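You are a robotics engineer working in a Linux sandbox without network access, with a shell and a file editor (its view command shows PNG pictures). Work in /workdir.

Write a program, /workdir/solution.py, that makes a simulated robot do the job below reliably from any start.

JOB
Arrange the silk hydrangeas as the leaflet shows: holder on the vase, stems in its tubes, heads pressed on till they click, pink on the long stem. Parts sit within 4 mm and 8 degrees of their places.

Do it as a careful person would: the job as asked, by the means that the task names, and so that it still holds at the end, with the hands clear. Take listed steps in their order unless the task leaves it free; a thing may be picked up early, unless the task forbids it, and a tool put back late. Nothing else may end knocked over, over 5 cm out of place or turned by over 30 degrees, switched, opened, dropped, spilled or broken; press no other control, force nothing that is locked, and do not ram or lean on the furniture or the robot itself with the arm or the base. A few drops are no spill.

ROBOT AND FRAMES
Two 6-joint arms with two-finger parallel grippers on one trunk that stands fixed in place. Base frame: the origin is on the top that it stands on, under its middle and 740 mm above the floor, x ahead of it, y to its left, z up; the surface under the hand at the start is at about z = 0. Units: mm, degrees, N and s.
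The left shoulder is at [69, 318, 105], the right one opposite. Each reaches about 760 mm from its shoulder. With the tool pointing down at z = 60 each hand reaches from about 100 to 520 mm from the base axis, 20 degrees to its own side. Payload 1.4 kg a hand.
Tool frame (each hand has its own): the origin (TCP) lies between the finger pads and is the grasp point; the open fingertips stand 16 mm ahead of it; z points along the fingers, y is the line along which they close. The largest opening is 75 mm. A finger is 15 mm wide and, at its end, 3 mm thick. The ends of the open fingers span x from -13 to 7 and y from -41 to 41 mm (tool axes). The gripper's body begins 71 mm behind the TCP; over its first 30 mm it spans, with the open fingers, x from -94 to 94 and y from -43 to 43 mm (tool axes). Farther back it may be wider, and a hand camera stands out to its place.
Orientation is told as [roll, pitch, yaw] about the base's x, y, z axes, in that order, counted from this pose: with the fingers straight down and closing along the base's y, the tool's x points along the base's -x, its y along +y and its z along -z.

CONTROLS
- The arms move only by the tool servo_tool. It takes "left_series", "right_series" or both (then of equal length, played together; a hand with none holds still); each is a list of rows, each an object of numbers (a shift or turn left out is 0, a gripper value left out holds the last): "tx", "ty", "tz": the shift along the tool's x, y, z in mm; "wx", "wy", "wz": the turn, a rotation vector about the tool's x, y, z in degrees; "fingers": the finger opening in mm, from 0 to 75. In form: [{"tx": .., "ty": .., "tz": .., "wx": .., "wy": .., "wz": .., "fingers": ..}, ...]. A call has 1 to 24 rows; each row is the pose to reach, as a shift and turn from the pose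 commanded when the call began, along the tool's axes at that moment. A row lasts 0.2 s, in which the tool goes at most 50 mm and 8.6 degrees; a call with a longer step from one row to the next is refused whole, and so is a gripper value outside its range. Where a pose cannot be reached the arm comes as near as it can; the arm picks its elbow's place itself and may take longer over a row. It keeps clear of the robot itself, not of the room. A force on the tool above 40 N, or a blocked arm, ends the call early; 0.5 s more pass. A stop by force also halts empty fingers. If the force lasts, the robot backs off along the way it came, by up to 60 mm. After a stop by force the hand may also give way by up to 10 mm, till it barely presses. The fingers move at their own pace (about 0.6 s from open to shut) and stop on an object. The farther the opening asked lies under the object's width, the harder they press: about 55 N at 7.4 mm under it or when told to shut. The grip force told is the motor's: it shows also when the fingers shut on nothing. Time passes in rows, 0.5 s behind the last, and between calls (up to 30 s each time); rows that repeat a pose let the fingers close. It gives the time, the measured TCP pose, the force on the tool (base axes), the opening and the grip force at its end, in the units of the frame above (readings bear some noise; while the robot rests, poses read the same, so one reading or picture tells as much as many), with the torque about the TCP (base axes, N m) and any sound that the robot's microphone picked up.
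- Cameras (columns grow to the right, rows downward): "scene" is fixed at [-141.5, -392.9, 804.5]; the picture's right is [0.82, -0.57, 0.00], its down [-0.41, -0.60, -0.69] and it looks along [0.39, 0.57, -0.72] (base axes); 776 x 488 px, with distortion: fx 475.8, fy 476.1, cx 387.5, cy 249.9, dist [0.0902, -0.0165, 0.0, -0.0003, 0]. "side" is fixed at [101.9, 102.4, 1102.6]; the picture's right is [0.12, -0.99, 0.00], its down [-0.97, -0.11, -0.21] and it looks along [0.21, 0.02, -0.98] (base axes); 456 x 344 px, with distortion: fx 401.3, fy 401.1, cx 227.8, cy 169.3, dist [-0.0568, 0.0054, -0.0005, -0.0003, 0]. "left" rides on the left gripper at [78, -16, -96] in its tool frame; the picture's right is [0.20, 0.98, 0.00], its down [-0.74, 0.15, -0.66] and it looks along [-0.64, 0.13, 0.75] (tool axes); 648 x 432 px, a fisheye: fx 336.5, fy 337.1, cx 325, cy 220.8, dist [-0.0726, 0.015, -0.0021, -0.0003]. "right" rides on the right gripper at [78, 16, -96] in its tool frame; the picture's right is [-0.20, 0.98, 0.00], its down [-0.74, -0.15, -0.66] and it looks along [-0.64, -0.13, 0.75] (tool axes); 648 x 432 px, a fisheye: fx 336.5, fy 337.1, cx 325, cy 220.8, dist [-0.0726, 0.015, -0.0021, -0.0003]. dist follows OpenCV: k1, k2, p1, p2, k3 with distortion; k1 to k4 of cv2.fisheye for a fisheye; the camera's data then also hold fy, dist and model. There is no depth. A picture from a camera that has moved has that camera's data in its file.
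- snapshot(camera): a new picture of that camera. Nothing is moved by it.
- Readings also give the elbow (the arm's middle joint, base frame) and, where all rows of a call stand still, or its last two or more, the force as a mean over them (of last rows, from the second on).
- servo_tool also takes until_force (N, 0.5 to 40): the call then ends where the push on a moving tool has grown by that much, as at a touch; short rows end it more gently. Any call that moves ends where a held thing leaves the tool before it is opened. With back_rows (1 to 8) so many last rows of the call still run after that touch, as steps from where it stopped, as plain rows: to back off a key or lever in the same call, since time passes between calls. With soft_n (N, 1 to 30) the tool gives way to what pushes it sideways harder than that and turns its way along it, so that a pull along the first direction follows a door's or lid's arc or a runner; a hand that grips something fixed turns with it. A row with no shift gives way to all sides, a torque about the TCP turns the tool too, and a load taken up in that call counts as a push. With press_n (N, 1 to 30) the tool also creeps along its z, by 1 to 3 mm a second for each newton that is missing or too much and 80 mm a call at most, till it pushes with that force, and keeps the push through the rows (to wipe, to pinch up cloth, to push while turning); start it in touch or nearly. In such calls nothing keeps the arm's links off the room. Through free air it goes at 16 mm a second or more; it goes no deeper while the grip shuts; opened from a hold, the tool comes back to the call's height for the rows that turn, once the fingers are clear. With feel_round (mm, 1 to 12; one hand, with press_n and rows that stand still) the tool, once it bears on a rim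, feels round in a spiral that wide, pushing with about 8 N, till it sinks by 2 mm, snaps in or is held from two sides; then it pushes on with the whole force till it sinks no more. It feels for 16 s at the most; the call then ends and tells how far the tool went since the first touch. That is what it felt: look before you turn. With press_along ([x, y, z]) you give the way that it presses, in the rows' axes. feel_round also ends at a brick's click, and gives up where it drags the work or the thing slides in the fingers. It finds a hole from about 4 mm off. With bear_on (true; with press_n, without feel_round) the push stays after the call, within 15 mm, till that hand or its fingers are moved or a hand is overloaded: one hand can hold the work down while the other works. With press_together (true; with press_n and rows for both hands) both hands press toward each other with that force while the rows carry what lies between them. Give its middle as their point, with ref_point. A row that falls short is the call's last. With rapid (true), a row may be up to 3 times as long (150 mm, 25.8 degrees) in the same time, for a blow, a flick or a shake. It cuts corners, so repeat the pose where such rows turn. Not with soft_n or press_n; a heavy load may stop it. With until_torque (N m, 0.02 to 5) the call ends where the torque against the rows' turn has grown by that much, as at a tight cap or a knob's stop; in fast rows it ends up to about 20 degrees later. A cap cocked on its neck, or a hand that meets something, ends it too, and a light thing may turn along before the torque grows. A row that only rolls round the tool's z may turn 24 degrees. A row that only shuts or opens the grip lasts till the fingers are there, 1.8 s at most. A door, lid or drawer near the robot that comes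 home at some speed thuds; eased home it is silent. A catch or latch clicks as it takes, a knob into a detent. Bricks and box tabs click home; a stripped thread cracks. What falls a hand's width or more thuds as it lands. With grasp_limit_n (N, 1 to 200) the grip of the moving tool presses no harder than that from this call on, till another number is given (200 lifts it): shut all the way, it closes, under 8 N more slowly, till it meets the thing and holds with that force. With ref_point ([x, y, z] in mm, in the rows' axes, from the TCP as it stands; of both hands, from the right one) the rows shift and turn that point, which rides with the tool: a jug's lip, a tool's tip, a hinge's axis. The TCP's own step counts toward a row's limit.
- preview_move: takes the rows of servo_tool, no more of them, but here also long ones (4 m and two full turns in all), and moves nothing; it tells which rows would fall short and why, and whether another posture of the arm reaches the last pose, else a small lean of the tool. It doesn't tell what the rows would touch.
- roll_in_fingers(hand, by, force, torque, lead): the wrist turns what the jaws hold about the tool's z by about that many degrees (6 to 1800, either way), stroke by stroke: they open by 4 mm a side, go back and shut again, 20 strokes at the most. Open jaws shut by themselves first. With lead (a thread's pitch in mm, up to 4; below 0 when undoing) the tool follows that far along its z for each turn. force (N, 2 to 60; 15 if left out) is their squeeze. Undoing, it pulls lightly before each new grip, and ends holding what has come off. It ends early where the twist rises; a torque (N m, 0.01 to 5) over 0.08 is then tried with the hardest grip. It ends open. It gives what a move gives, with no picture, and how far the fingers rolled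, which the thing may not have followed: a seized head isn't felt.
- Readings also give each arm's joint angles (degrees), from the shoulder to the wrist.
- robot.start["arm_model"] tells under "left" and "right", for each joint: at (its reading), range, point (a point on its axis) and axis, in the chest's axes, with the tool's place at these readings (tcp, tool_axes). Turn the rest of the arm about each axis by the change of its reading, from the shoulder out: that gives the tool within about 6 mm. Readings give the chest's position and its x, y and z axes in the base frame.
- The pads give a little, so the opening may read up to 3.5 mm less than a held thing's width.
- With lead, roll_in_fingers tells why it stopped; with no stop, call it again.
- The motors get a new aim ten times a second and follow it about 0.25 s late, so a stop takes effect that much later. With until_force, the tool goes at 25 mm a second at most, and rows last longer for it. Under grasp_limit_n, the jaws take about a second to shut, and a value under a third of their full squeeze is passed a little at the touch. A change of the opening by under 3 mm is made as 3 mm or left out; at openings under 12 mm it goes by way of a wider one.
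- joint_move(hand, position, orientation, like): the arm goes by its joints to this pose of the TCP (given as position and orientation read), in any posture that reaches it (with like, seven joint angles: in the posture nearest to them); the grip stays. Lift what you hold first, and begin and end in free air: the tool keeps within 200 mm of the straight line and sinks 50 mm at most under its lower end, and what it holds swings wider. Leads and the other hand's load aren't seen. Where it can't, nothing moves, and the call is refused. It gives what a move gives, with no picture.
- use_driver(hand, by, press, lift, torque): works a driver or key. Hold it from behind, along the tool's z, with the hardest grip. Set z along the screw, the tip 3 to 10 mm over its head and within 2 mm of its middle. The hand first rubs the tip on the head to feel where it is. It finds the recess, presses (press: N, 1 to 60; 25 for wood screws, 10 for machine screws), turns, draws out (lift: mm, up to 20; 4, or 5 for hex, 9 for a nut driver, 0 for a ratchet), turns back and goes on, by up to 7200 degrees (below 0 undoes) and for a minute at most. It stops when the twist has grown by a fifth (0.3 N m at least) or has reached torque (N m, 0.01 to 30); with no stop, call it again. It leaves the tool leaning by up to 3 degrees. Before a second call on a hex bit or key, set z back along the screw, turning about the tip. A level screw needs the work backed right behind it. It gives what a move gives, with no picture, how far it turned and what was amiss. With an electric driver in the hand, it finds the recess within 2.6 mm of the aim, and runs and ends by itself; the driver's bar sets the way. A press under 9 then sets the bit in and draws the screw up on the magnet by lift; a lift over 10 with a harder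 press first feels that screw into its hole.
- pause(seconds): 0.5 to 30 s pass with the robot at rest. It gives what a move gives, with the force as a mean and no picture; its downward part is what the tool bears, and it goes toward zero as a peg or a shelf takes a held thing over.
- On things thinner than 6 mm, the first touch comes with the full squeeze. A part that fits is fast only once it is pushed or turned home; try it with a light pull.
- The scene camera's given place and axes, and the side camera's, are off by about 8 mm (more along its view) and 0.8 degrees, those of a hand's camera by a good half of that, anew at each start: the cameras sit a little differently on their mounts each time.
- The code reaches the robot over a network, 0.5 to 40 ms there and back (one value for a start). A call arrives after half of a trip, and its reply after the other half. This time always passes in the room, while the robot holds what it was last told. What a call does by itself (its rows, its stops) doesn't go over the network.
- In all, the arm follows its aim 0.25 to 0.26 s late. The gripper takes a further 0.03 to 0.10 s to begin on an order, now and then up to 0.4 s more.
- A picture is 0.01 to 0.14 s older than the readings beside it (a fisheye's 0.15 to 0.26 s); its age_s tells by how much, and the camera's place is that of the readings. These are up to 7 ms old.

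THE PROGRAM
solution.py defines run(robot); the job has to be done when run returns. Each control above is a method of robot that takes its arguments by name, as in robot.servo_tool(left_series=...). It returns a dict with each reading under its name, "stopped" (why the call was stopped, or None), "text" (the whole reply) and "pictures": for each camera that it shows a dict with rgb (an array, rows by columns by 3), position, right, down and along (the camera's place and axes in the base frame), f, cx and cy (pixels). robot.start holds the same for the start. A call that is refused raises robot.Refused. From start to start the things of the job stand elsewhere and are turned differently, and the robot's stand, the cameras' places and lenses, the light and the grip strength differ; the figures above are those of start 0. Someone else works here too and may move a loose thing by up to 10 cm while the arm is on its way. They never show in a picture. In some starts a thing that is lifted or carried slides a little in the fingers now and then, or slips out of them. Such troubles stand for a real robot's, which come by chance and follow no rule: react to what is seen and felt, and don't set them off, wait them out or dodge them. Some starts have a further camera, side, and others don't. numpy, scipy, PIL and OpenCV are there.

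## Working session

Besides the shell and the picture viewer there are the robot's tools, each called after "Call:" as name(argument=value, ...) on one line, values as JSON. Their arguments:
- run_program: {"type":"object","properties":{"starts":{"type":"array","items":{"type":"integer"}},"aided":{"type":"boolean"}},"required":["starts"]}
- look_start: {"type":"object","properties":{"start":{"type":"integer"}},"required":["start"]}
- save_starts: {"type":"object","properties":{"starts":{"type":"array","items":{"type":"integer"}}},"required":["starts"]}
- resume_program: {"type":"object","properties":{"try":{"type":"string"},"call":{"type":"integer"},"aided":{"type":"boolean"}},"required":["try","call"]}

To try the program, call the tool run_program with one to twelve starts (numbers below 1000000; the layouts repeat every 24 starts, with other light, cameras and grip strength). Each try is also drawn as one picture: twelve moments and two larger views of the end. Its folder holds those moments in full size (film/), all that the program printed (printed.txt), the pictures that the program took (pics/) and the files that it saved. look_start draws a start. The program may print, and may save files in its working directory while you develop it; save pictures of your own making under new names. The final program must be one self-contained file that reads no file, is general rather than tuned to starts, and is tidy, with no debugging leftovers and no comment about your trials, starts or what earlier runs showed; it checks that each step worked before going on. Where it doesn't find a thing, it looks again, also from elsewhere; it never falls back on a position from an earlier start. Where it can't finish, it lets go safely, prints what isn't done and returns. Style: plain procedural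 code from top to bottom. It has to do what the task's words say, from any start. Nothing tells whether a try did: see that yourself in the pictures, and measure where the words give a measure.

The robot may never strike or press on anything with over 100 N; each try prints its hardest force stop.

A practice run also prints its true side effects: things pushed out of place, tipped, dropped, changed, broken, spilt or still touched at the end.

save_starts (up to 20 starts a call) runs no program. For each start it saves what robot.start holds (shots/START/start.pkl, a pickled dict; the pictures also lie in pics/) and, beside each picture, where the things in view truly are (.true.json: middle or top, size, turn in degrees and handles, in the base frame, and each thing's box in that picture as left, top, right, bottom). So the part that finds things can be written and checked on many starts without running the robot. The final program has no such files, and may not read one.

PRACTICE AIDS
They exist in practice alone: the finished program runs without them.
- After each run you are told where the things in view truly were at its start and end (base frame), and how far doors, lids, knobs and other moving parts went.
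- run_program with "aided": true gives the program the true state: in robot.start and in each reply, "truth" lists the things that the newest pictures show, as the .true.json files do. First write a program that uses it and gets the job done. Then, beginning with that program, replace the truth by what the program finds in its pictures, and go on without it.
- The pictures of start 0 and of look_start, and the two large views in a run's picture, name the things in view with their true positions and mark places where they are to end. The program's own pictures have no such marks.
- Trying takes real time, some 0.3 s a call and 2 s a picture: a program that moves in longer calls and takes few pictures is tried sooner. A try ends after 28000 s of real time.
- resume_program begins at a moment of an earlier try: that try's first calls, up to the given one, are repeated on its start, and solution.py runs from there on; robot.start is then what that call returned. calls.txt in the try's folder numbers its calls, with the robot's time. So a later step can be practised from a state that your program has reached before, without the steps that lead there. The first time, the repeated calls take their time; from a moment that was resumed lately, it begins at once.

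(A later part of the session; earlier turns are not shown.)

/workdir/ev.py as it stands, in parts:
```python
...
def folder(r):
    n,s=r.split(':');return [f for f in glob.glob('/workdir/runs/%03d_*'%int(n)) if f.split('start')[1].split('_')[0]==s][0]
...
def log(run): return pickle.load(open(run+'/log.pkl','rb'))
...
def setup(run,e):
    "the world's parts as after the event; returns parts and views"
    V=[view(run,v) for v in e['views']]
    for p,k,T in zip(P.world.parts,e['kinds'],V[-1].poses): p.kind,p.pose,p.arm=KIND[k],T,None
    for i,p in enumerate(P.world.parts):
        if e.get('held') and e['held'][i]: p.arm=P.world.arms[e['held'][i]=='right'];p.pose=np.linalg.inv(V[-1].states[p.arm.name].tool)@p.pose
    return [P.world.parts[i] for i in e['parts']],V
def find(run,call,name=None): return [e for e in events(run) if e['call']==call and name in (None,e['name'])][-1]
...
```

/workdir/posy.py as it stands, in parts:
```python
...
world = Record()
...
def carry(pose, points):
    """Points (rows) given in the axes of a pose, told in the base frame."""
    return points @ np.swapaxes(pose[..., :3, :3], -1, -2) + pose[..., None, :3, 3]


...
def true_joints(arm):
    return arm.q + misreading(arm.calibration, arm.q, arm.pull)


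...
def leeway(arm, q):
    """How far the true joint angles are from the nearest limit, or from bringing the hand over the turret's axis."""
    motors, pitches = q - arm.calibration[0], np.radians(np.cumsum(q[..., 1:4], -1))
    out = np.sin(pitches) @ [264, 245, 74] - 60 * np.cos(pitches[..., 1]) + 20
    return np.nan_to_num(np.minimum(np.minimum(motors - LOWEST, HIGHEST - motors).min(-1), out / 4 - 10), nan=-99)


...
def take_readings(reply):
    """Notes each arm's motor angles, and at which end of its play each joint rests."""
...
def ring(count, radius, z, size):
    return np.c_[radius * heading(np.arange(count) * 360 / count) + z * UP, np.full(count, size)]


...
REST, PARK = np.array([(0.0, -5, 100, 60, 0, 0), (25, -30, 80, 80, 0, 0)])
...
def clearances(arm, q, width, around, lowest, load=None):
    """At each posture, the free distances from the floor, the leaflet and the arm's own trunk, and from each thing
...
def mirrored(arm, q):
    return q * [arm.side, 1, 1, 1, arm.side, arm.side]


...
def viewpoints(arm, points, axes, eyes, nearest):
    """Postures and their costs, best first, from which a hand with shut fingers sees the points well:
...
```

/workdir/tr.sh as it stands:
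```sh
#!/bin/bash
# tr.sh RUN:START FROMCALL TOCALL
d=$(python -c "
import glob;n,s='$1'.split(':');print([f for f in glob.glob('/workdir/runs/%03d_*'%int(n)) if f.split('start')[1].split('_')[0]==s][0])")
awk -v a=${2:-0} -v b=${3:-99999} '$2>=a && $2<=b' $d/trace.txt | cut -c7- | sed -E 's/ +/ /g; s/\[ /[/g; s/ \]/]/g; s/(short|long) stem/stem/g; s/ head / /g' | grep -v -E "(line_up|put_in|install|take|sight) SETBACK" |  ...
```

```bash
cd /workdir; ./tr.sh 29:36 230 700 210 | grep -v -E "snapshot|hold (left|right)" | cut -c1-210 | head -150
```

```text
 236 creep left 6 2 -> [-0.2 -0.1 0. -0.5 0.4 0.2] F [-1.5 1.9 -3.7] 
 237 confirm <holder 1> [v237l] 1.50 -> True (fit 0.67 cov 0.96) => [176.5 -196.8 46.] az 3 tilt 0.4 moved [1.1 -1.1 0.5 -0.5 -0.4 1.3] 
 237 choose <holder 1> None 2.00 -> plan(left cost 0.6 grip [6.7 -0.8 40.2 168.4 7.4 -62.7]) 
 237 put_in <holder 1> plan(left cost 0.6 grip [6.7 -0.8 40.2 168.4 7.4 -62.7])
 241 line_up <holder 1> .
 241 sight <holder 1> False
 252 confirm <holder 1> [v246r v251r v252l] 4 -> True (fit 0.62 cov 0.94) => [275.6 150.3 110.8] az -93 tilt 0.5 moved [-0.3 -0.1 -0.8 -0.2 0.2 -2.2] 
 252 confirm <vase 0> [v246r v251r v252l] 4 -> True (fit 0.54 cov 0.99) => [272.7 150.5 81.4] az -54 tilt 0.0 moved [0.3 1.6 0.5 0. 0. -0.] 
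 252 measure [<holder 1> <vase 0>] [v246r v251r v252l] 1.50 [275.5 150.2 110.7] az -87 tilt 0.6 moved [-0.1 0.1 -0.1 0. -0.1 0.] fit 0.62 ; [273.3 150. 81.2] az -38 tilt 0.0 moved [0.6 -0.5 -0.1 0. 0. -0.] fit 
 252 choose <holder 1> None [0.] 0.50 -> plan(left cost 0.6 grip [7. -0.7 41.1 -168.1 -10.8 62.4]) 
 257 creep left 10 0.80 -> [0.5 0.4 -0.1 0.4 -0.1 -0.9] F [1.3 -2.4 1.3] 
 257 sight <holder 1> True
 264 confirm <holder 1> [v258r v263r v264l] 1.50 -> True (fit 0.63 cov 0.96) => [273. 151.9 95.7] az -63 tilt 0.7 moved [1.3 -0.2 0.4 -0.3 -0.6 0.5] 
 264 confirm <vase 0> [v258r v263r v264l] 1.50 -> True (fit 0.55 cov 0.95) => [273. 150. 81.3] az -165 tilt 0.0 moved [-0.3 -0. 0.1 -0. -0. 0.] 
 264 measure [<holder 1> <vase 0>] [v258r v263r v264l] 1.50 [272.8 151.9 95.8] az -58 tilt 0.9 moved [0.1 0.1 0.1 0.1 -0.2 0.3] fit 0.60 ; [273.5 149.8 81.8] az -19 tilt 0.0 moved [0.5 -0.2 0.5 -0. 0. -0.] fit 
 264 choose <holder 1> None [0.] 0.50 -> plan(left cost 0.6 grip [7.7 -0.5 39.8 167.9 9.8 -63.7]) 
 269 creep left 10 0.80 -> [0.5 0. -4.9 0.5 -1.4 -1.] F [-1.9 -1. -0.1] 
 269 sight <holder 1> True
 276 confirm <holder 1> [v270r v275r v276l] 1.50 -> True (fit 0.74 cov 0.96) => [273.7 148.8 90.7] az -12 tilt 1.0 moved [-1.4 0.2 -0.5 0.3 0.7 0.] 
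 276 confirm <vase 0> [v270r v275r v276l] 1.50 -> True (fit 0.56 cov 0.93) => [273.9 149. 81.5] az 5 tilt 0.0 moved [0.4 -0.8 -0.3 -0. 0. -0.] 
 276 measure [<holder 1> <vase 0>] [v270r v275r v276l] 1.50 [273.7 149. 90.6] az -15 tilt 1.1 moved [0.1 -0. -0.1 -0. -0.1 0.1] fit 0.72 ; [273.5 149.1 81.3] az -0 tilt 0.0 moved [-0.3 0.1 -0.2 0. 0. -0.] fit 0
 276 choose <holder 1> None [0.] 0.50 -> plan(left cost 0.6 grip [7.1 -0.8 41.1 -168.3 -9.4 62.9]) 
 281 creep left 10 0.80 -> [0.6 -0.9 2.6 0.3 0.7 0.7] F [1.6 -0.4 -0.7] 
 281 sight <holder 1> True
 288 confirm <holder 1> [v282r v287r v288l] 1.50 -> True (fit 0.63 cov 0.97) => [274.7 150.1 98.2] az 86 tilt 1.0 moved [-0.5 -0.3 -0.5 0.3 0. -0.9] 
 288 confirm <vase 0> [v282r v287r v288l] 1.50 -> True (fit 0.52 cov 0.95) => [273.2 150.1 80.6] az -15 tilt 0.0 moved [-0.3 1. -0.7 0. -0. 0.] 
 288 measure [<holder 1> <vase 0>] [v282r v287r v288l] 1.50 [274.4 150.6 98.4] az 66 tilt 0.7 moved [0.6 0.1 0.2 0. -0.4 0.1] fit 0.62 ; [273.3 150.4 81.2] az 19 tilt 0.0 moved [0.1 0.3 0.6 -0. 0. -0.] fit 0.49
 288 choose <holder 1> None [0.] 0.50 -> plan(left cost 0.6 grip [7.4 -0.5 41.2 -167.6 -10.4 63.2]) 
 293 creep left 10 0.80 -> [0. -0.6 0.8 0.7 0.1 -0.8] F [-0.3 -0.7 -2.3] 
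 293 line_up -> . (10s)
 300 creep left 3 0.90 -> [0.1 0.2 -0.3 1.2 -0.3 -0.8] F [-0.5 0.6 1.2] 
 300 draw_back left 30
 306 creep left 15 3 -> [0.2 -0.1 0.6 -1.4 0.2 -0.8] F [-1.1 -2.6 -4.3] 
 308 misfit <holder 1> -> [0.2 3.7 1.2 0.] 
 308 misfit <holder 1> -> [0.2 3.7 1.2 0.] 
 308 sight <holder 1>
 314 confirm <holder 1> [v311r v314r] 4 -> True (fit 0.75 cov 0.97) => [273.2 150.7 82.2] az -16 tilt 1.2 moved [0.2 -0.3 -2.7 -0.4 -0.5 0.4] 
 314 confirm <vase 0> [v311r v314r] 4 -> True (fit 0.58 cov 0.89) => [273. 150. 83.8] az -36 tilt 0.0 moved [-0.2 -0.4 2.6 0. -0. 0.] 
 314 measure [<holder 1> <vase 0>] [v311r v314r] 1.50 [272.7 150.6 82.2] az -11 tilt 1.3 moved [0.1 0.5 -0.1 0.2 -0. -0.] fit 0.67 ; [273.2 151. 83.4] az -44 tilt 0.0 moved [0.2 1. -0.4 0. 0. -0.] fit 0.63 
 314 misfit <holder 1> -> [0.7 1.2 1.3 0.] 
 314 choose <stem 7> -> plan(left cost 3.0 grip [-24.8 -0. 66.7 -149.9 76.6 -27.4]) 
 314 choose <stem 5> -> plan(left cost 3.4 grip [-41. 0. 47.2 -166.5 6.6 -63.6]) 
 314 choose <stem 6> -> plan(left cost 2.7 grip [-44.3 -0. 45.2 163.4 3.1 73.3]) 
 314 checkpoint 7
 314 install <stem 7> <holder 1> .
 316 misfit <stem 7> -> [269.3 41.5 65.3 137.7] 
 316 locate <stem 7>
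 323 confirm <stem 7> [v320l v323l] -> True (fit 0.82 cov 0.99) => [423.1 369.4 9.4] az -153 tilt 48.8 moved [-0.6 0.1 0.3 0.1 -0. -0.6] 
 323 misfit <stem 7> -> [269.3 40.9 65.3 139.] 
 323 misfit <stem 7> -> [269.3 40.9 65.3 139.] 
 323 plan_for <stem 7>
 323 choose <stem 7> -> plan(left cost 9.0 grip [-62.8 0. 40.9 134.3 43.3 79.6]) 
 323 stopover <stem 7> 8.01
 323 stopover -> plan(left cost 2.7 grip [-21.9 -0. 62.4 160. 57.3 30.7]) (7s)
 323 plan_for -> plan(left cost 2.7 grip [-21.9 -0. 62.4 160. 57.3 30.7]) (8s)
 323 take <stem 7> plan(left cost 2.7 grip [-21.9 -0. 62.4 160. 57.3 30.7])
 333 confirm <stem 7> [v320l v323l v333l] 1 -> True (fit 0.82 cov 0.97) (fit 0.83 cov 0.99) => [422.7 369.3 9.2] az -153 tilt 48.8 moved [0.5 -0.1 0.2 0. 0. -0.1] 
 340 creep left -> [0.1 0.1 -0.4 0.2 1.6 -0.6] F [-1. -0.3 1.] 
 341 lift <stem 7>
 351 creep left 6 2 -> [0.9 0.3 0.7 -0.2 1.4 0.8] F [0.1 0.5 -3.2] 
 352 confirm <stem 7> [v352l] 1.50 -> False (fit 0.39 cov 0.95) => [421.8 368.6 60.9] az -153 tilt 50.2 moved [0. 0. 0. 0. 0. -0.] 
 362 confirm <stem 7> [v352l v359r v362r] 12 -> True (fit 0.70 cov 0.99) => [426. 370.1 63.5] az -154 tilt 50.2 moved [-2.2 0.1 -1.9 0.6 -0.3 -0.8] 
 362 choose <stem 7> None 2.00 
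 362 stopover <stem 7>
 362 stopover -> plan(left cost 1.4 grip [-25.8 -1. 63.3 158.6 59.3 32.]) 
 362 lay_down <stem 7> plan(left cost 1.4 grip [-25.8 -1. 63.3 158.6 59.3 32.])
 376 creep left -> [0.4 -0. 0.7 0.4 -0.7 0.1] F [0.1 1.8 1.7] 
 376 draw_back left 22
 381 creep left 15 3 -> [-0.6 -0.6 0.7 1.6 -1.1 -0.1] F [0.4 -0.1 -3.2] 
 383 misfit <stem 7> -> [241.8 35.9 65.1 126.9] 
 383 locate <stem 7>
 394 confirm <stem 7> [v387l v394r] -> True (fit 0.79 cov 0.99) => [429.6 323.2 9.3] az -133 tilt 55.0 moved [4.4 1.5 2.3 -11.8 5.6 8.2] 
 394 misfit <stem 7> -> [237.5 38.5 67.9 104.9] 
 394 misfit <stem 7> -> [237.5 38.5 67.9 104.9] 
 394 plan_for <stem 7>
 394 choose <stem 7> -> plan(left cost 3.1 grip [45.3 -0. 48.1 15.9 -131.5 -7.]) 
 394 plan_for -> plan(left cost 3.1 grip [45.3 -0. 48.1 15.9 -131.5 -7.]) 
 394 take <stem 7> plan(left cost 3.1 grip [45.3 -0. 48.1 15.9 -131.5 -7.])
 406 confirm <stem 7> [v387l v394r v406l] 1 -> True (fit 0.79 cov 0.97) (fit 0.82 cov 0.99) => [429.3 323. 9.4] az -133 tilt 54.9 moved [0.2 -0.1 0.3 0. -0.1 0.2] 
 413 creep left -> [-0.7 -0.1 0.4 0.6 -0.3 0.6] F [3. -0.6 0.2] 
 414 lift <stem 7>
 423 creep left 6 2 -> [-0.5 -0.3 -0.2 0.4 0.7 1.2] F [-1.5 -0.2 -3.2] 
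 424 confirm <stem 7> [v424l] 1.50 -> True (fit 0.77 cov 0.95) => [428.7 323.5 61.5] az -133 tilt 55.2 moved [0.4 -0.6 0.3 0.2 -0.4 0.] 
 424 choose <stem 7> None 2.00 -> plan(left cost 1.7 grip [45. 0. 47.5 14.7 -132. -6.3]) 
 424 put_in <stem 7> plan(left cost 1.7 grip [45. 0. 47.5 14.7 -132. -6.3])
 428 line_up <stem 7> .
 428 sight <stem 7> False
 437 confirm <stem 7> [v433r v436r v437l] 4 -> True (fit 0.75 cov 0.99) => [299.7 149.2 145.9] az 2 tilt 21.1 moved [-1.9 -0.9 0.9 -0.9 2.5 1.] 
 437 confirm <holder 1> [v433r v436r v437l] 4 -> True (fit 0.72 cov 0.97) => [271.8 151.1 81.4] az -3 tilt 1.2 moved [0.9 0.5 -0.8 0. 0.2 0.2] 
 437 measure [<stem 7> <holder 1>] [v433r v436r v437l] 1.50 [300.3 150.5 144.6] az 2 tilt 21.1 moved [1.1 1.3 -1. 0.1 0. -0.] fit 0.79 ; [271.8 151.2 81.4] az -2 tilt 1.2 moved [0. 0. -0. -0. 0. -0.] fit 0.72 
 437 choose <stem 7> None [0.] 0.50 -> plan(left cost 1.5 grip [45.7 0.6 47. 13.2 -129.5 -6.3]) 
 441 creep left 10 0.80 -> [0.2 0. 0.3 -0.2 1.3 0.6] F [3.4 -3.3 3.6] 
 441 sight <stem 7> True
 448 confirm <stem 7> [v442r v447r v448l] 1.50 -> True (fit 0.75 cov 0.99) => [295.2 149.8 127.5] az 1 tilt 19.4 moved [-0.4 -1.4 -0.5 -0.2 -0.1 -0.9] 
 448 confirm <holder 1> [v442r v447r v448l] 1.50 -> True (fit 0.73 cov 0.97) => [271.8 151. 81.] az 6 tilt 1.4 moved [-0.1 0. -0.3 0.3 0.1 0.1] 
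 448 measure [<stem 7> <holder 1>] [v442r v447r v448l] 1.50 [296.1 151. 127.5] az -0 tilt 19.3 moved [0.8 1.2 0.2 0.3 -0.1 -0.] fit 0.76 ; [271.7 151. 81.1] az 5 tilt 1.5 moved [0.1 0.1 0. 0.1 -0.1 0.1] fit 0.7
 448 choose <stem 7> None [0.] 0.50 -> plan(left cost 1.6 grip [45.6 0.3 47.5 14.3 -129.7 -6.8]) 
 449 creep left 10 0.80 -> [-0.4 -0.4 -0. -0.1 0.7 -0.4] F [3.5 -1.5 2.4] 
 449 line_up -> . (5s)
 463 creep left 3 0.90 -> [0.3 -0.3 -0.5 -0.4 1.3 0.9] F [2.8 -2.3 3.1] 
 463 draw_back left 22
 469 creep left 15 3 -> [-1.1 0.2 -2.1 1.2 0.3 0.6] F [-0.7 3.9 -4.5] 
 471 misfit <stem 7> -> [0.4 7.5 1.3 0.9] 
 471 misfit <stem 7> -> [0.4 7.5 1.3 0.9] 
 471 sight <stem 7>
 478 confirm <stem 7> [v474r v478l] 4 -> True (fit 0.91 cov 0.98) => [285.8 150.4 95.1] az 1 tilt 21.3 moved [0.2 -0.2 -6.8 0.1 1.6 -0.] 
 478 confirm <holder 1> [v474r v478l] 4 -> True (fit 0.70 cov 0.95) => [273.9 150.1 80.7] az 9 tilt 1.1 moved [-1.9 -1.4 -0.4 -0.3 0.2 1.5] 
 478 measure [<stem 7> <holder 1>] [v474r v478l] 1.50 [286.7 150.2 95.2] az 1 tilt 21.3 moved [0.7 -0.2 0.4 -0. -0. -0.] fit 0.93 ; [273.9 150.1 80.7] az 9 tilt 1.0 moved [0. -0.1 0. -0.1 0. 0.] fit 0.72 
 483 misfit <stem 7> -> [1. 0.7 3.3 0.] 
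 483 checkpoint 5
 483 install <stem 5> <holder 1> .
 485 misfit <stem 5> -> [204.3 25.5 42.9 22.3] 
 485 locate <stem 5>
 493 confirm <stem 5> [v488l v493l] -> True (fit 0.85 cov 0.98) => [221.4 344.5 13.4] az 153 tilt 56.0 moved [-0.6 -0. -0.2 -0.1 0.3 -0.2] 
 493 misfit <stem 5> -> [203.9 25.3 43.1 22.] 
 493 misfit <stem 5> -> [203.9 25.3 43.1 22.] 
 493 plan_for <stem 5>
 493 choose <stem 5> -> plan(left cost 10.4 grip [-42.3 -0. 52. -166.1 7.4 -64.]) (7s)
 493 stopover <stem 5> 9.42
 493 stopover -> plan(left cost 3.3 grip [-43.7 0. 51.4 165.6 8.8 64.]) (15s)
 493 plan_for -> plan(left cost 3.3 grip [-43.7 0. 51.4 165.6 8.8 64.]) (22s)
 493 take <stem 5> plan(left cost 3.3 grip [-43.7 0. 51.4 165.6 8.8 64.])
 503 confirm <stem 5> [v488l v493l v503l] 1 -> True (fit 0.85 cov 0.97) (fit 0.86 cov 0.99) => [221.4 345. 13.3] az 153 tilt 56.1 moved [0.2 -0.5 0.1 0. 0.1 0.5] 
 510 creep left -> [0.4 -0.4 0.4 0.5 -0.2 0.3] F [-1.7 1.3 1.8] 
 511 lift <stem 5>
 520 creep left 6 2 -> [-0.3 0.1 -0.8 -0.2 0.2 -0.4] F [-1.8 -1.9 -2.1] 
 521 confirm <stem 5> [v521l] 1.50 -> False (fit 0.18 cov 0.95) => [222.1 344.6 65.1] az 154 tilt 56.3 moved [0. 0. -0. -0. 0. -0.] 
 531 confirm <stem 5> [v521l v528r v531r] 12 -> True (fit 0.68 cov 0.99) => [221.5 342.5 65.8] az 152 tilt 56.0 moved [0.9 3.3 -0.4 1.2 -0.3 -1.] 
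 531 choose <stem 5> None 2.00 -> plan(left cost 9.4 grip [-43.6 -2.3 51.7 166.1 10.8 63.1]) 
 531 put_in <stem 5> plan(left cost 9.4 grip [-43.6 -2.3 51.7 166.1 10.8 63.1])
 539 line_up <stem 5> .
 539 sight <stem 5> False
 550 confirm <stem 5> [v544r v549r v550l] 4 -> True (fit 0.77 cov 0.97) => [261.7 171. 146.8] az 113 tilt 18.9 moved [0.7 -0.6 -0.8 -1.1 0.1 -0.6] 
 550 confirm <holder 1> [v544r v549r v550l] 4 -> True (fit 0.72 cov 0.88) => [273.3 150.3 80.7] az 15 tilt 1.5 moved [0.5 0.5 -0. 0.5 -0. -0.5] 
 550 measure [<stem 5> <holder 1>] [v544r v549r v550l] 1.50 [261.4 169.4 146.6] az 113 tilt 19.0 moved [-0.3 -1.5 -0.6 -0.1 -0. 0.] fit 0.82 ; [273.2 150.3 80.6] az 17 tilt 1.5 moved [0. 0. -0. 0. 0.1 -0.] fit 
 550 choose <stem 5> None [0.] 0.50 -> plan(left cost 2.4 grip [-44.4 -0.1 52.9 164.8 10.8 62.8]) 
 553 creep left 10 0.80 -> [0.4 0.4 0.2 0.1 0.4 0.4] F [-2.3 0.4 1.9] 
 553 sight <stem 5> True
 558 confirm <stem 5> [v554r v557r v558l] 1.50 -> True (fit 0.87 cov 0.97) => [264.2 172.5 129.7] az 114 tilt 16.4 moved [1.5 0.2 1.8 -0.1 0.1 1.9] 
 558 confirm <holder 1> [v554r v557r v558l] 1.50 -> True (fit 0.66 cov 0.90) => [274.7 150.5 81.2] az 5 tilt 1.3 moved [-0.6 -1.4 0.6 -0.3 -0.2 -0.7] 
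 558 measure [<stem 5> <holder 1>] [v554r v557r v558l] 1.50 [264.6 172.8 129.5] az 115 tilt 16.3 moved [0.4 0.3 -0.1 0.1 -0.1 -0.] fit 0.84 ; [275.1 150.9 80.9] az 2 tilt 1.1 moved [0.2 -0.6 -0.3 -0.2 0. 0.] fi
 558 choose <stem 5> None [0.] 0.50 -> plan(left cost 2.9 grip [-41.9 -0.4 53. 165.6 8.1 63.2]) 
 563 creep left 10 0.80 -> [0.4 -1.5 1.4 0.1 0.4 0.8] F [1.3 -1.6 1.1] 
 563 sight <stem 5> True
 570 confirm <stem 5> [v564r v569r v570l] 1.50 -> True (fit 0.70 cov 0.90) => [262.2 169.8 126.8] az 116 tilt 15.5 moved [-2.3 -0.9 -2.4 0.5 0.2 0.4] 
 570 confirm <holder 1> [v564r v569r v570l] 1.50 -> True (fit 0.65 cov 0.90) => [274. 150.1 81.8] az 5 tilt 0.9 moved [-0.1 1.3 0.8 -0.2 0.1 0.3] 
 570 measure [<stem 5> <holder 1>] [v564r v569r v570l] 1.50 [262.4 170.2 127.7] az 115 tilt 15.3 moved [0.3 0.1 0.9 0.1 0.2 -0.] fit 0.74 ; [273.9 150.2 81.7] az 2 tilt 0.9 moved [0.1 0.1 -0.1 -0. -0.1 -0.] fit
 570 choose <stem 5> None [0.] 0.50 -> plan(left cost 2.7 grip [-44.4 0.2 52.7 166. 7.9 64.]) 
 572 creep left 10 0.80 -> [-0.4 0.1 0.1 0.4 0.9 1.2] F [-0.4 -0.5 1.1] 
 572 line_up -> . (7s)
```

View /workdir/runs/029_start36/film.png

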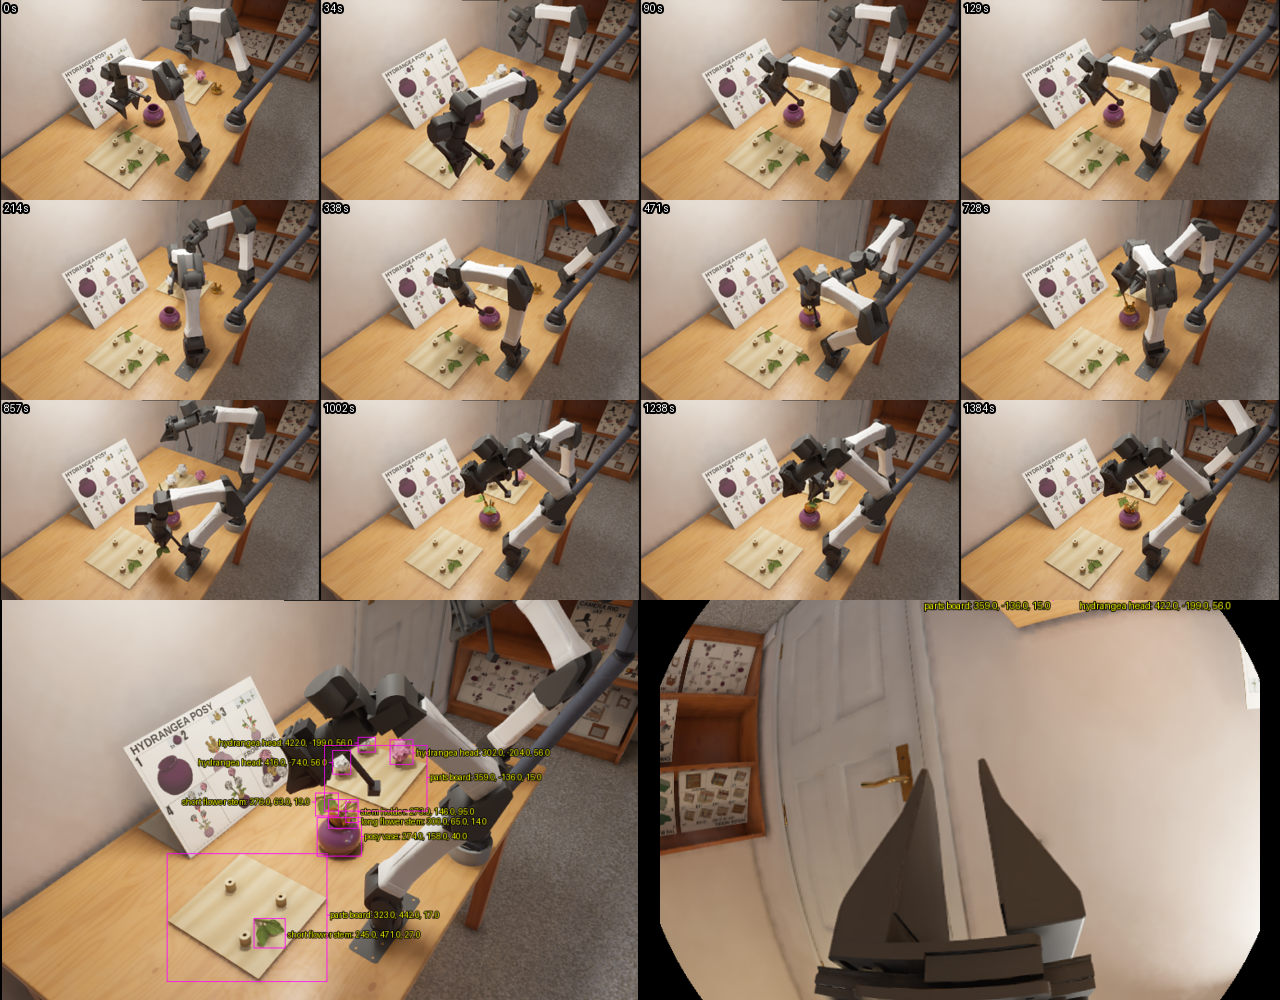

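```bash
cd /workdir && ./tr.sh 29:36 572 900 200 | grep -v -E "hold (left|right)|measure" | cut -c1-200 | head -90
```

```text
 572 creep left 10 0.80 -> [-0.4 0.1 0.1 0.4 0.9 1.2] F [-0.4 -0.5 1.1] 
 572 line_up -> . (7s)
 583 creep left 3 0.90 -> [0. -0.1 -0.4 0.9 0.5 1.3] F [-3. -1. 1.7] 
 583 draw_back left 22
 589 creep left 15 3 -> [0.9 -0.7 2.7 -1.5 -2.1 2.8] F [3.1 2. -3.] 
 591 misfit <stem 5> -> [0.1 7.6 1.1 120.] 
 591 misfit <stem 5> -> [0.1 7.6 1.1 120.] 
 591 sight <stem 5>
 598 confirm <stem 5> [v595l v598l] 4 -> True (fit 0.49 cov 0.81) => [263. 159.9 93.3] az 79 tilt 20.3 moved [-4.7 -1.1 -9.7 -2.9 12.4 33.3] 
 598 confirm <holder 1> [v595l v598l] 4 -> True (fit 0.54 cov 0.71) => [276.3 151.5 81.3] az 16 tilt 0.3 moved [-0.1 -2.8 -0.4 -0.5 0.4 4.4] 
 603 misfit <stem 5> -> [5.4 1.5 14.2 89.5] 
 603 misfit <stem 5> -> [5.4 1.5 14.2 89.5] 
 603 plan_for <stem 5>
 603 choose <stem 5> -> plan(right cost 2.4 grip [57.8 0. 21.9 -11. -104.9 8.4]) (4s)
 603 plan_for -> plan(right cost 2.4 grip [57.8 0. 21.9 -11. -104.9 8.4]) (4s)
 603 take <stem 5> plan(right cost 2.4 grip [57.8 0. 21.9 -11. -104.9 8.4])
 611 confirm <stem 5> [v595l v598l v611r] 1 -> True (fit 0.53 cov 0.79) (fit 0.50 cov 0.89) => [261.2 159.3 94.4] az 70 tilt 22.4 moved [-2.5 0.5 -2.3 1.4 3.7 13.3] 
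 622 creep right -> [-0.5 0.2 -0.5 1.4 1.5 -0.1] F [-0.4 3.5 1.2] 
 623 lift <stem 5>
 634 !! None | heard: thud
 636 creep right 6 2 -> [-1.3 0.3 0.8 -0.3 -2.1 1.3] F [-0.5 -7.2 -3.1] 
 637 confirm <stem 5> [v637r] 1.50 -> True (fit 0.75 cov 0.96) => [271.1 179.7 143.8] az 89 tilt 15.3 moved [4.1 -1.6 1.3 -2.8 -6.7 26.9] 
 637 choose <stem 5> None 2.00 -> plan(right cost 0.8 grip [54.9 -0.3 27.7 -38.7 -109.2 26.6]) 
 637 put_in <stem 5> plan(right cost 0.8 grip [54.9 -0.3 27.7 -38.7 -109.2 26.6])
 639 line_up <stem 5> .
 639 sight <stem 5> False
 646 confirm <stem 5> [v642l v645l v646r] 4 -> True (fit 0.68 cov 0.98) => [258.7 174.9 133.6] az 144 tilt 13.1 moved [0.5 -0.4 -0.3 -7.9 -3.2 37.8] 
 646 confirm <holder 1> [v642l v645l v646r] 4 -> False (fit 0.25 cov 0.96) => [276.3 151.6 81.2] az 1 tilt 0.3 moved [0. 0. 0. 0. -0. 0.] 
 646 confirm <holder 1> [v642l v645l v646r] 12 -> False (fit 0.24 cov 0.97) => [276.3 151.6 81.2] az 1 tilt 0.3 moved [0. 0. 0. 0. -0. 0.] 
 647 creep right 6 2 -> [-0.2 -0.5 -0.1 -0.1 0.2 0.1] F [2.2 5.9 2.3] 
 649 locate_vase
 657 confirm <holder 1> [v652l v657l] 8 -> False (fit 0.21 cov 0.90) => [276.3 151.6 81.2] az 1 tilt 0.3 moved [0. 0. 0. 0. -0. 0.] 
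 661 locate_vase SETBACK no hand gets a clear view
 663 locate_vase
 669 confirm <holder 1> [v666l v669l] 8 -> False (fit 0.25 cov 0.97) => [276.3 151.6 81.2] az 1 tilt 0.3 moved [0. 0. 0. 0. -0. 0.] 
 671 locate_vase SETBACK no hand gets a clear view
 673 locate_vase
 683 confirm <holder 1> [v678l v683l] 8 -> False (fit 0.25 cov 0.91) => [276.3 151.6 81.2] az 1 tilt 0.3 moved [0. 0. 0. 0. -0. 0.] 
 685 locate_vase SETBACK no hand gets a clear view
 687 locate_vase
 697 confirm <holder 1> [v692l v697l] 8 -> False (fit 0.20 cov 0.89) => [276.3 151.6 81.2] az 1 tilt 0.3 moved [0. 0. 0. 0. -0. 0.] 
 699 locate_vase SETBACK no hand gets a clear view
 701 locate_vase
 709 confirm <holder 1> [v706l v709l] 8 -> False (fit 0.26 cov 0.91) => [276.3 151.6 81.2] az 1 tilt 0.3 moved [0. 0. 0. 0. -0. 0.] 
 713 locate_vase SETBACK no hand gets a clear view
 715 locate_vase
 725 confirm <holder 1> [v720l v725l] 8 -> False (fit 0.30 cov 0.93) => [276.3 151.6 81.2] az 1 tilt 0.3 moved [0. 0. 0. 0. -0. 0.] 
 727 locate_vase SETBACK no hand gets a clear view
 729 locate_vase
 737 confirm <holder 1> [v734l v737l] 8 -> False (fit 0.32 cov 0.88) => [276.3 151.6 81.2] az 1 tilt 0.3 moved [0. 0. 0. 0. -0. 0.] 
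 741 locate_vase SETBACK no hand gets a clear view
 743 locate_vase
 753 confirm <holder 1> [v748l v753l] 8 -> False (fit 0.28 cov 0.96) => [276.3 151.6 81.2] az 1 tilt 0.3 moved [0. 0. 0. 0. -0. 0.] 
 758 locate_vase SETBACK no hand gets a clear view
 760 locate_vase
 766 confirm <holder 1> [v763l v766l] 8 -> False (fit 0.24 cov 0.93) => [276.3 151.6 81.2] az 1 tilt 0.3 moved [0. 0. 0. 0. -0. 0.] 
 768 locate_vase SETBACK no hand gets a clear view
 770 locate_vase
 780 confirm <holder 1> [v775l v780l] 8 -> False (fit 0.26 cov 0.93) => [276.3 151.6 81.2] az 1 tilt 0.3 moved [0. 0. 0. 0. -0. 0.] 
 792 locate_vase SETBACK no hand gets a clear view
 794 locate_vase
 802 confirm <holder 1> [v797l v802l] 8 -> False (fit 0.31 cov 0.95) => [276.3 151.6 81.2] az 1 tilt 0.3 moved [0. 0. 0. 0. -0. 0.] 
 804 locate_vase SETBACK no hand gets a clear view
 806 locate_vase
 811 find_way left [-101. -71.5 153.2 48.1 -67.5 -77.5] NO WAY (2s)
 816 confirm <holder 1> [v811l v816l] 8 -> False (fit 0.30 cov 0.96) => [276.3 151.6 81.2] az 1 tilt 0.3 moved [0. 0. 0. 0. -0. 0.] 
 818 locate_vase SETBACK no hand gets a clear view
 818 clear_hands
 822 lay_down <stem 5>
 822 choose <stem 5> None 1.00 -> plan(right cost 1.8 grip [54.9 -0.3 28.4 -80.6 -99.9 44.]) 
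 837 creep right -> [0.5 0.7 0.5 1.6 -0.1 0.2] F [1.1 1.1 1.9] 
 837 draw_back right 22
 845 creep right 15 3 -> [0.9 1.3 0.5 -0.9 1.2 0.8] F [0.8 0.4 -2.3] 
 853 misfit <holder 1> -> [3.1 2.2 0.3 0.] 
 853 misfit <stem 7> -> [3.7 0.7 4.2 3.1] 
```

```bash
cd /workdir && ./tr.sh 29:38 0 9999 200 | grep -E "DROP|SETBACK|search|!!|keep_apart|checkpoint|NO WAY" | cut -c1-200 | head -50; ./tr.sh 29:38 0 9999 200 | grep -B6 -A3 -m1 "out of reach"| cut -c1-300; grep -m2 "out of reach" runs/029_start38/trace.txt | cut -c1-420
```

```text
 130 search <vase 0> [..] -> 0.84 [351.8 168.6 77.6] az 0 tilt 0.0 (2s)
 130 search <holder 1> [..] -> 0.46 [209. -147.8 10.3] az 135 tilt 20.1 
 130 search <pink 2> [..] -> 0.64 [291.2 -166.8 19.1] az 0 tilt 0.0 (2s)
 130 search <white 3> [..] -> 0.71 [409.4 -40.2 22.1] az 0 tilt 0.0 (2s)
 130 search <white 4> [..] -> 0.62 [411. -162.3 18.4] az 0 tilt 0.0 (2s)
 130 search <stem 5> [..] -> 0.78 [451.7 343.1 9.] az 166 tilt 49.0 
 130 search <stem 6> [..] -> 0.79 [275.3 475.9 9.1] az -84 tilt 49.5 
 130 search <stem 7> [..] -> 0.72 [199.3 353.4 4.] az -83 tilt 50.3 (2s)
 191 checkpoint 1
 211 search <holder 1> [v198r v203r v208l v211r] [207.1 -145.9 17.9] -> -9 none 
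 217 search <holder 1> [..] [207.1 -145.9 17.9] -> -0.28 [207.8 -145.7 8.] az 130 tilt 8.6 
 223 search <holder 1> [..] [207.1 -145.9 17.9] -> 0.12 [206.9 -145.2 12.1] az 156 tilt 8.9 
 229 search <holder 1> [..] None -> 0.56 [207.7 -144.5 13.8] az 168 tilt 9.8 
 261 DROP 1 [261.3 -76.8 85.]
 281 search <holder 1> [v276l v281l] [260.8 -75.9 86.2] -> 0.58 [265.2 -75.2 15.2] az -7 tilt 4.1 
 367 checkpoint 5
 559 checkpoint 6
 600 DROP 6 [283.4 436. 93.6]
 622 search <stem 6> [v615l v622r] [285.1 435.2 95.8] -> 0.69 [279.7 454.7 8.5] az -83 tilt 49.9 
 680 find_way right [81.4 17.7 100.6 10.8 40.3 -16.6] NO WAY (4s)
 726 find_way right [77. 18.2 101.9 38.2 40.8 -91.3] NO WAY (4s)
 729 checkpoint 7
 768 DROP 7 [261.7 311.2 164.1]
 786 search <stem 7> [v783r v786l] [262.1 311.6 164.6] -> 0.65 [175.1 325.9 3.6] az -117 tilt 87.3 
 794 plan_for SETBACK no grip brings the stem to its place
 816 plan_for SETBACK no grip brings the stem to its place
 834 plan_for SETBACK no grip brings the stem to its place
 868 !! None | 
 868 keep_apart 20.0 
 868 creep SETBACK the left arm was stopped: out of reach
 896 plan_for SETBACK no grip brings the stem to its place
 914 plan_for SETBACK no grip brings the stem to its place
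 932 plan_for SETBACK no grip brings the stem to its place
 952 plan_for SETBACK no grip brings the stem to its place
 966 plan_for SETBACK no grip brings the stem to its place
1001 !! None | 
1001 keep_apart 30.0 
1001 creep SETBACK the left arm was stopped: out of reach
1033 plan_for SETBACK no grip brings the stem to its place
1066 !! None | 
1066 keep_apart 40.0 
1066 creep SETBACK the left arm was stopped: out of reach
1093 plan_for SETBACK no grip brings the stem to its place
 850 plan_for -> plan(left cost 6.4 grip [64.2 -0. 38.4 -139.5 -19.1 97.2]) (17s)
 850 take <stem 7> plan(left cost 6.4 grip [64.2 -0. 38.4 -139.5 -19.1 97.2])
 861 hold left width 22.0
 862 confirm <stem 7> [v847l v850l v862l] 1 -> True (fit 0.92 cov 0.97) (fit 0.91 cov 0.98) => [175.5 326.8 7.5] az -116 tilt 88.2 moved [-0.3 0.7 -0.3 0. -0.3 -0.7] 
 868 !! None | 
 868 keep_apart 20.0 
 868 creep SETBACK the left arm was stopped: out of reach
 868 draw_back left 22
 869 hold left width 22.0
 874 creep left 15 3 -> [0.2 -0.9 1.1 0.1 -0.4 0.1] F [0. 3.5 -1.5] 
 1419  868     creep SETBACK the left arm was stopped: out of reach
 1428  874     take SETBACK the left arm was stopped: out of reach
```

```bash
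cd /workdir && python - <<'E'
import ev,numpy as np,posy as P
np.set_printoptions(precision=1,suppress=True,linewidth=200)
run=ev.folder('29:38');L=ev.log(run);ev.world(run)
for c in (867,868,1001,1066):
    n,k,r,s=L[c-1];print(c,n,[l for l in r['text'].split('\n') if 'reach' in l],r['left_position'],r['left_orientation'],r['left_joint angles'])
    P.take_readings(r);a=P.world.arms[0];q=P.true_joints(a);print('  leeway',P.leeway(a,q),P.clearances(a,q[None],22,[],6))
E
cat > t59.py <<'E'
import sys,ev,time,numpy as np,posy as P
from posy import *
np.set_printoptions(precision=1,suppress=True,linewidth=200)
run=ev.folder('29:36');ev.world(run);e=ev.find(run,669,'confirm');parts,V=ev.setup(run,e);L=ev.log(run);take_readings(L[667][2])
for a in world.arms: a.claim=np.zeros((0,4));a.held=None;print(a.name,a.q,a.width)
world.arms[1].held=world.parts[5]
arm=world.arms[0];pts=carry(world.parts[0].pose,ring(6,110,0,0)[:,:3])
for n in (280,336,392): print(n,[len(viewpoints(arm,pts,np.zeros(3),[],n)) for _ in range(4)])
r=world.arms[1];r.q=mirrored(r,PARK)
for n in (280,336,392): print('parked',n,[len(viewpoints(arm,pts,np.zeros(3),[],n)) for _ in range(4)])
for n in (200,240): print('parked',n,[len(viewpoints(arm,pts,np.zeros(3),[],n)) for _ in range(4)])
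E
python t59.py
```

```text
867 servo_tool [] [147.0, 265.6, 42.3] [-17.6, 19.5, -118.0] [58.4, -9.5, 0.0, 142.1, 72.6, 97.0, -55.0]
  leeway 15.625012014150784 [[ 24.  329.7   9. ]]
868 servo_tool ["left hand out of reach, approached as far as the arm can: row 3 (row 3: the arm would meet the robot's body; short by 5.0 mm and 0.0 degrees)"] [146.8, 265.9, 41.0] [-17.6, 19.5, -117.9] [58.4, -9.4, 0.0, 142.3, 72.3, 97.0, -55.0]
  leeway 15.924686877157953 [[ 23.1 329.1   9. ]]
1001 servo_tool ["left hand out of reach, approached as far as the arm can: row 4 (row 4: the arm would meet the robot's body; short by 6.0 mm and 0.0 degrees)"] [141.4, 257.2, 47.0] [-16.7, 23.7, -118.6] [65.0, -6.5, 0.0, 140.5, 73.8, 98.0, -48.1]
  leeway 14.436809432163386 [[ 27.3 337.1   9.5]]
1066 servo_tool ["left hand out of reach, approached as far as the arm can: row 3 (row 3: the arm would meet the robot's body; short by 4.0 mm and 0.0 degrees)"] [144.1, 259.2, 48.5] [-17.4, 24.4, -119.6] [64.5, -6.1, 0.0, 140.3, 74.3, 98.8, -49.0]
  leeway 13.939765123570695 [[ 28.5 335.8  10.2]]
left [ 10.    0.8 109.2  74.8  47.1  94.2] 0.0
right [ 69.9  18.6  80.1  24.9  -8.9 -19.6] 5.4
280 [0, 0, 0, 1]
336 [0, 0, 1, 0]
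392 [0, 0, 0, 0]
parked 280 [2, 2, 0, 0]
parked 336 [1, 0, 0, 0]
parked 392 [0, 0, 0, 0]
parked 200 [4, 2, 2, 2]
parked 240 [1, 2, 3, 5]
```

```bash
cd /workdir && cat >> t59.py <<'E'
for rad,n in ((80,250),(70,250),(60,250),(50,250),(60,220)):
    pts=carry(world.parts[0].pose,ring(6,rad,0,0)[:,:3]);print(rad,n,[len(viewpoints(arm,pts,np.zeros(3),[],n)) for _ in range(4)],[len(viewpoints(r,pts,np.zeros(3),[],n)) for _ in range(2)])
E
python t59.py | tail -5
```

```text
80 250 [9, 3, 7, 5] [45, 34]
70 250 [10, 9, 6, 13] [36, 47]
60 250 [14, 9, 4, 10] [44, 55]
50 250 [13, 12, 13, 17] [55, 38]
60 220 [13, 14, 13, 22] [64, 49]
```

```bash
cd /workdir && ls && wc -l src/*.py && cat src/90_run.py
```

```text
__pycache__
build.py
cache.py
cal.py
cal2.py
design.py
dev.py
dev2.py
dev_solution.py
ed.py
edge.py
ev.py
fing.py
fitk.py
g_fing.py
g_grip.py
g_holder.py
g_stem.py
geo.py
kin0.py
lib0.py
pics
posy.py
runs
sfm.py
shots
solution.py
src
start0
t1.py
t10.py
t11.py
t12.py
t13.py
t14.py
t15.py
t16.py
t17.py
t18.py
t19.py
t2.py
t20.py
t21.py
t22.py
t23.py
t24.py
t25.py
t26.py
t27.py
t28.py
t29.py
t3.py
t30.py
t31.py
t32.py
t33.py
t34.py
t35.py
t36.py
t37.py
t38.py
t39.py
t4.py
t40.py
t41.py
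t42.py
t43.py
t44.py
t45.py
t46.py
t47.py
t48.py
t49.py
t5.py
t50.py
t51.py
t52.py
t53.py
t54.py
t55.py
t56.py
t57.py
t58.py
t59.py
t6.py
t7.py
t8.py
t9.py
tmp
tools.py
tr.sh
   26 src/00_head.py
   74 src/10_geom.py
  188 src/20_arm.py
   46 src/25_body.py
   75 src/30_cam.py
  103 src/40_cal.py
  135 src/45_parts.py
  381 src/46_find.py
  201 src/50_path.py
   31 src/60_survey.py
  147 src/65_look.py
  171 src/70_plan.py
  162 src/80_handle.py
  144 src/90_run.py
 1884 total
# ---------------------------------------------------------------- the job

def take_breath():
    """Lets both arms come to rest, and notes what is no longer in the fingers."""
    for arm in world.arms:
        arm.claim = np.zeros((0, 4))
        hold(arm)
        if arm.held is not None and slipped(arm.held):
            lose(arm.held)
        if arm.adrift:
            park(arm)


def in_place(part, limits=(20, 20, 180, 180)):
    return part.arm is None and part.pose is not None and np.all(misfit(part) <= limits)


def sits_right(part):
    """Whether a part that should be at its place is seen to be there."""
    if not in_place(part):
        return False
    sight(part)
    if is_stem(part.kind):  # its turn shows best from above
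        view = look(free_arms(), carry(part.pose, LEAF_EDGE[::4]), 1.4 * part.pose[:3, :2], part.views)
        part.pose = part.pose @ spin("z", leaf_turn(part.pose, part.pose, evidence(part, part.views + [view])))
    return in_place(part, part.kind.limits)


def deliver(part):
    """Brings a held part to its place. If this grip will not do, it is laid down to be taken with a better one."""
    part.offers += 1
    plan = choose(part, None, *seats(part, 3000), 2.0) if part.offers <= 4 else None
    if plan is None:
        lay_down(part, stopover(part))
    else:
        put_in(part, plan)


def work_at(part):
    """One go at bringing a part to its place, from wherever it is."""
    if part.arm is not None:
        deliver(part)
    elif is_stem(part.kind) and in_place(part, [*part.kind.limits[:3], 20]):
        take(part, plan_for(part))
        twist(part)
    else:
        take(part, plan_for(part))
        lift(part)
        deliver(part)


def install(part, support, seat):
    """Works at one part until it is seen to sit in its place, or until a head has clicked on."""
    part.support, part.seat, part.done, world.gap, upset = support, seat, False, GAP, False
    for _ in range(14):
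        try:
            take_breath()
            if part.clicked:
                support.kind, part.pose, part.done = flower_kind(support.kind, part.kind), None, True
                return
            if upset:
                locate_vase()
            if part.arm is None and (upset or not in_place(part)):
                locate(part)
            upset = False
            part.done = not is_head(part.kind) and sits_right(part)
            if part.done:
                return
            work_at(part)
        except Setback as setback:
            print(f"Trying again: {setback}.")
            upset = True
    raise Setback(f"the {part.kind.name} does not get into its place")


def insist(step, *arguments):
    """Has up to three goes at a step."""
    for _ in range(2):
        try:
            return step(*arguments)
        except Setback as setback:
            print(f"Trying again: {setback}.")
            take_breath()
    return step(*arguments)


def take_stock():
    """Finds all parts and tells the stems apart."""
    insist(find_parts)
    for part in world.parts:
        if part.pose is None or part.kind is WHITE_HEAD:  # other things are white too
            insist(locate, part)
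    for _ in range(3):
        for stem in world.parts[5:]:
            insist(identify, stem)
        if sum(part.kind is LONG_STEM for part in world.parts) == 1:
            return
    raise Setback("the long stem cannot be told from the short ones")


def arrange():
    """The long stem goes in the far tube. Each stem is checked again after the later ones, which may brush it."""
    vase, holder, *heads = world.parts[:5]
    stems = sorted(world.parts[5:], key=lambda stem: -stem.kind.length)
    insist(locate_vase)
    install(holder, vase, np.eye(4))
    tubes = TUBES[np.argsort(-(holder.pose @ TUBES)[:, 0, 3])]
    for stem, tube in sorted(zip(stems, tubes), key=lambda pair: hemmed_in(pair[0])) * 2:
        install(stem, holder, tube @ shift(z=-TUBE_DEPTH))
    for head, stem in zip(heads, stems):
        install(head, stem, shift(z=stem.kind.length - PIN))
        install(stem, holder, stem.seat)
    for stem in stems[:2]:
        install(stem, holder, stem.seat)


def clear_hands():
    """Lays down what is still held and draws both arms back."""
    for arm in world.arms * 2:
        try:
            take_breath()
            if arm.held is not None:
                lay_down(arm.held)
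            park(arm)
        except Setback as setback:
            print(f"While clearing the hands: {setback}.")


def not_done():
    """The names of the parts that have not been seen or heard to get into their places, or have left them since."""
    return [part.kind.name for part in world.parts[1:]
            if not (part.done and (part.clicked or in_place(part, (20, 20, 10, 180))))]


def run(robot):
    set_up(robot)
    try:
        take_stock()
        arrange()
    except (Setback, ValueError) as trouble:
        print(f"Giving up: {trouble}.")
    clear_hands()
    left = not_done() if world.parts else ["all parts"]
    print("Not in place: " + ", ".join(left) + "." if left else "The posy is finished.")
```

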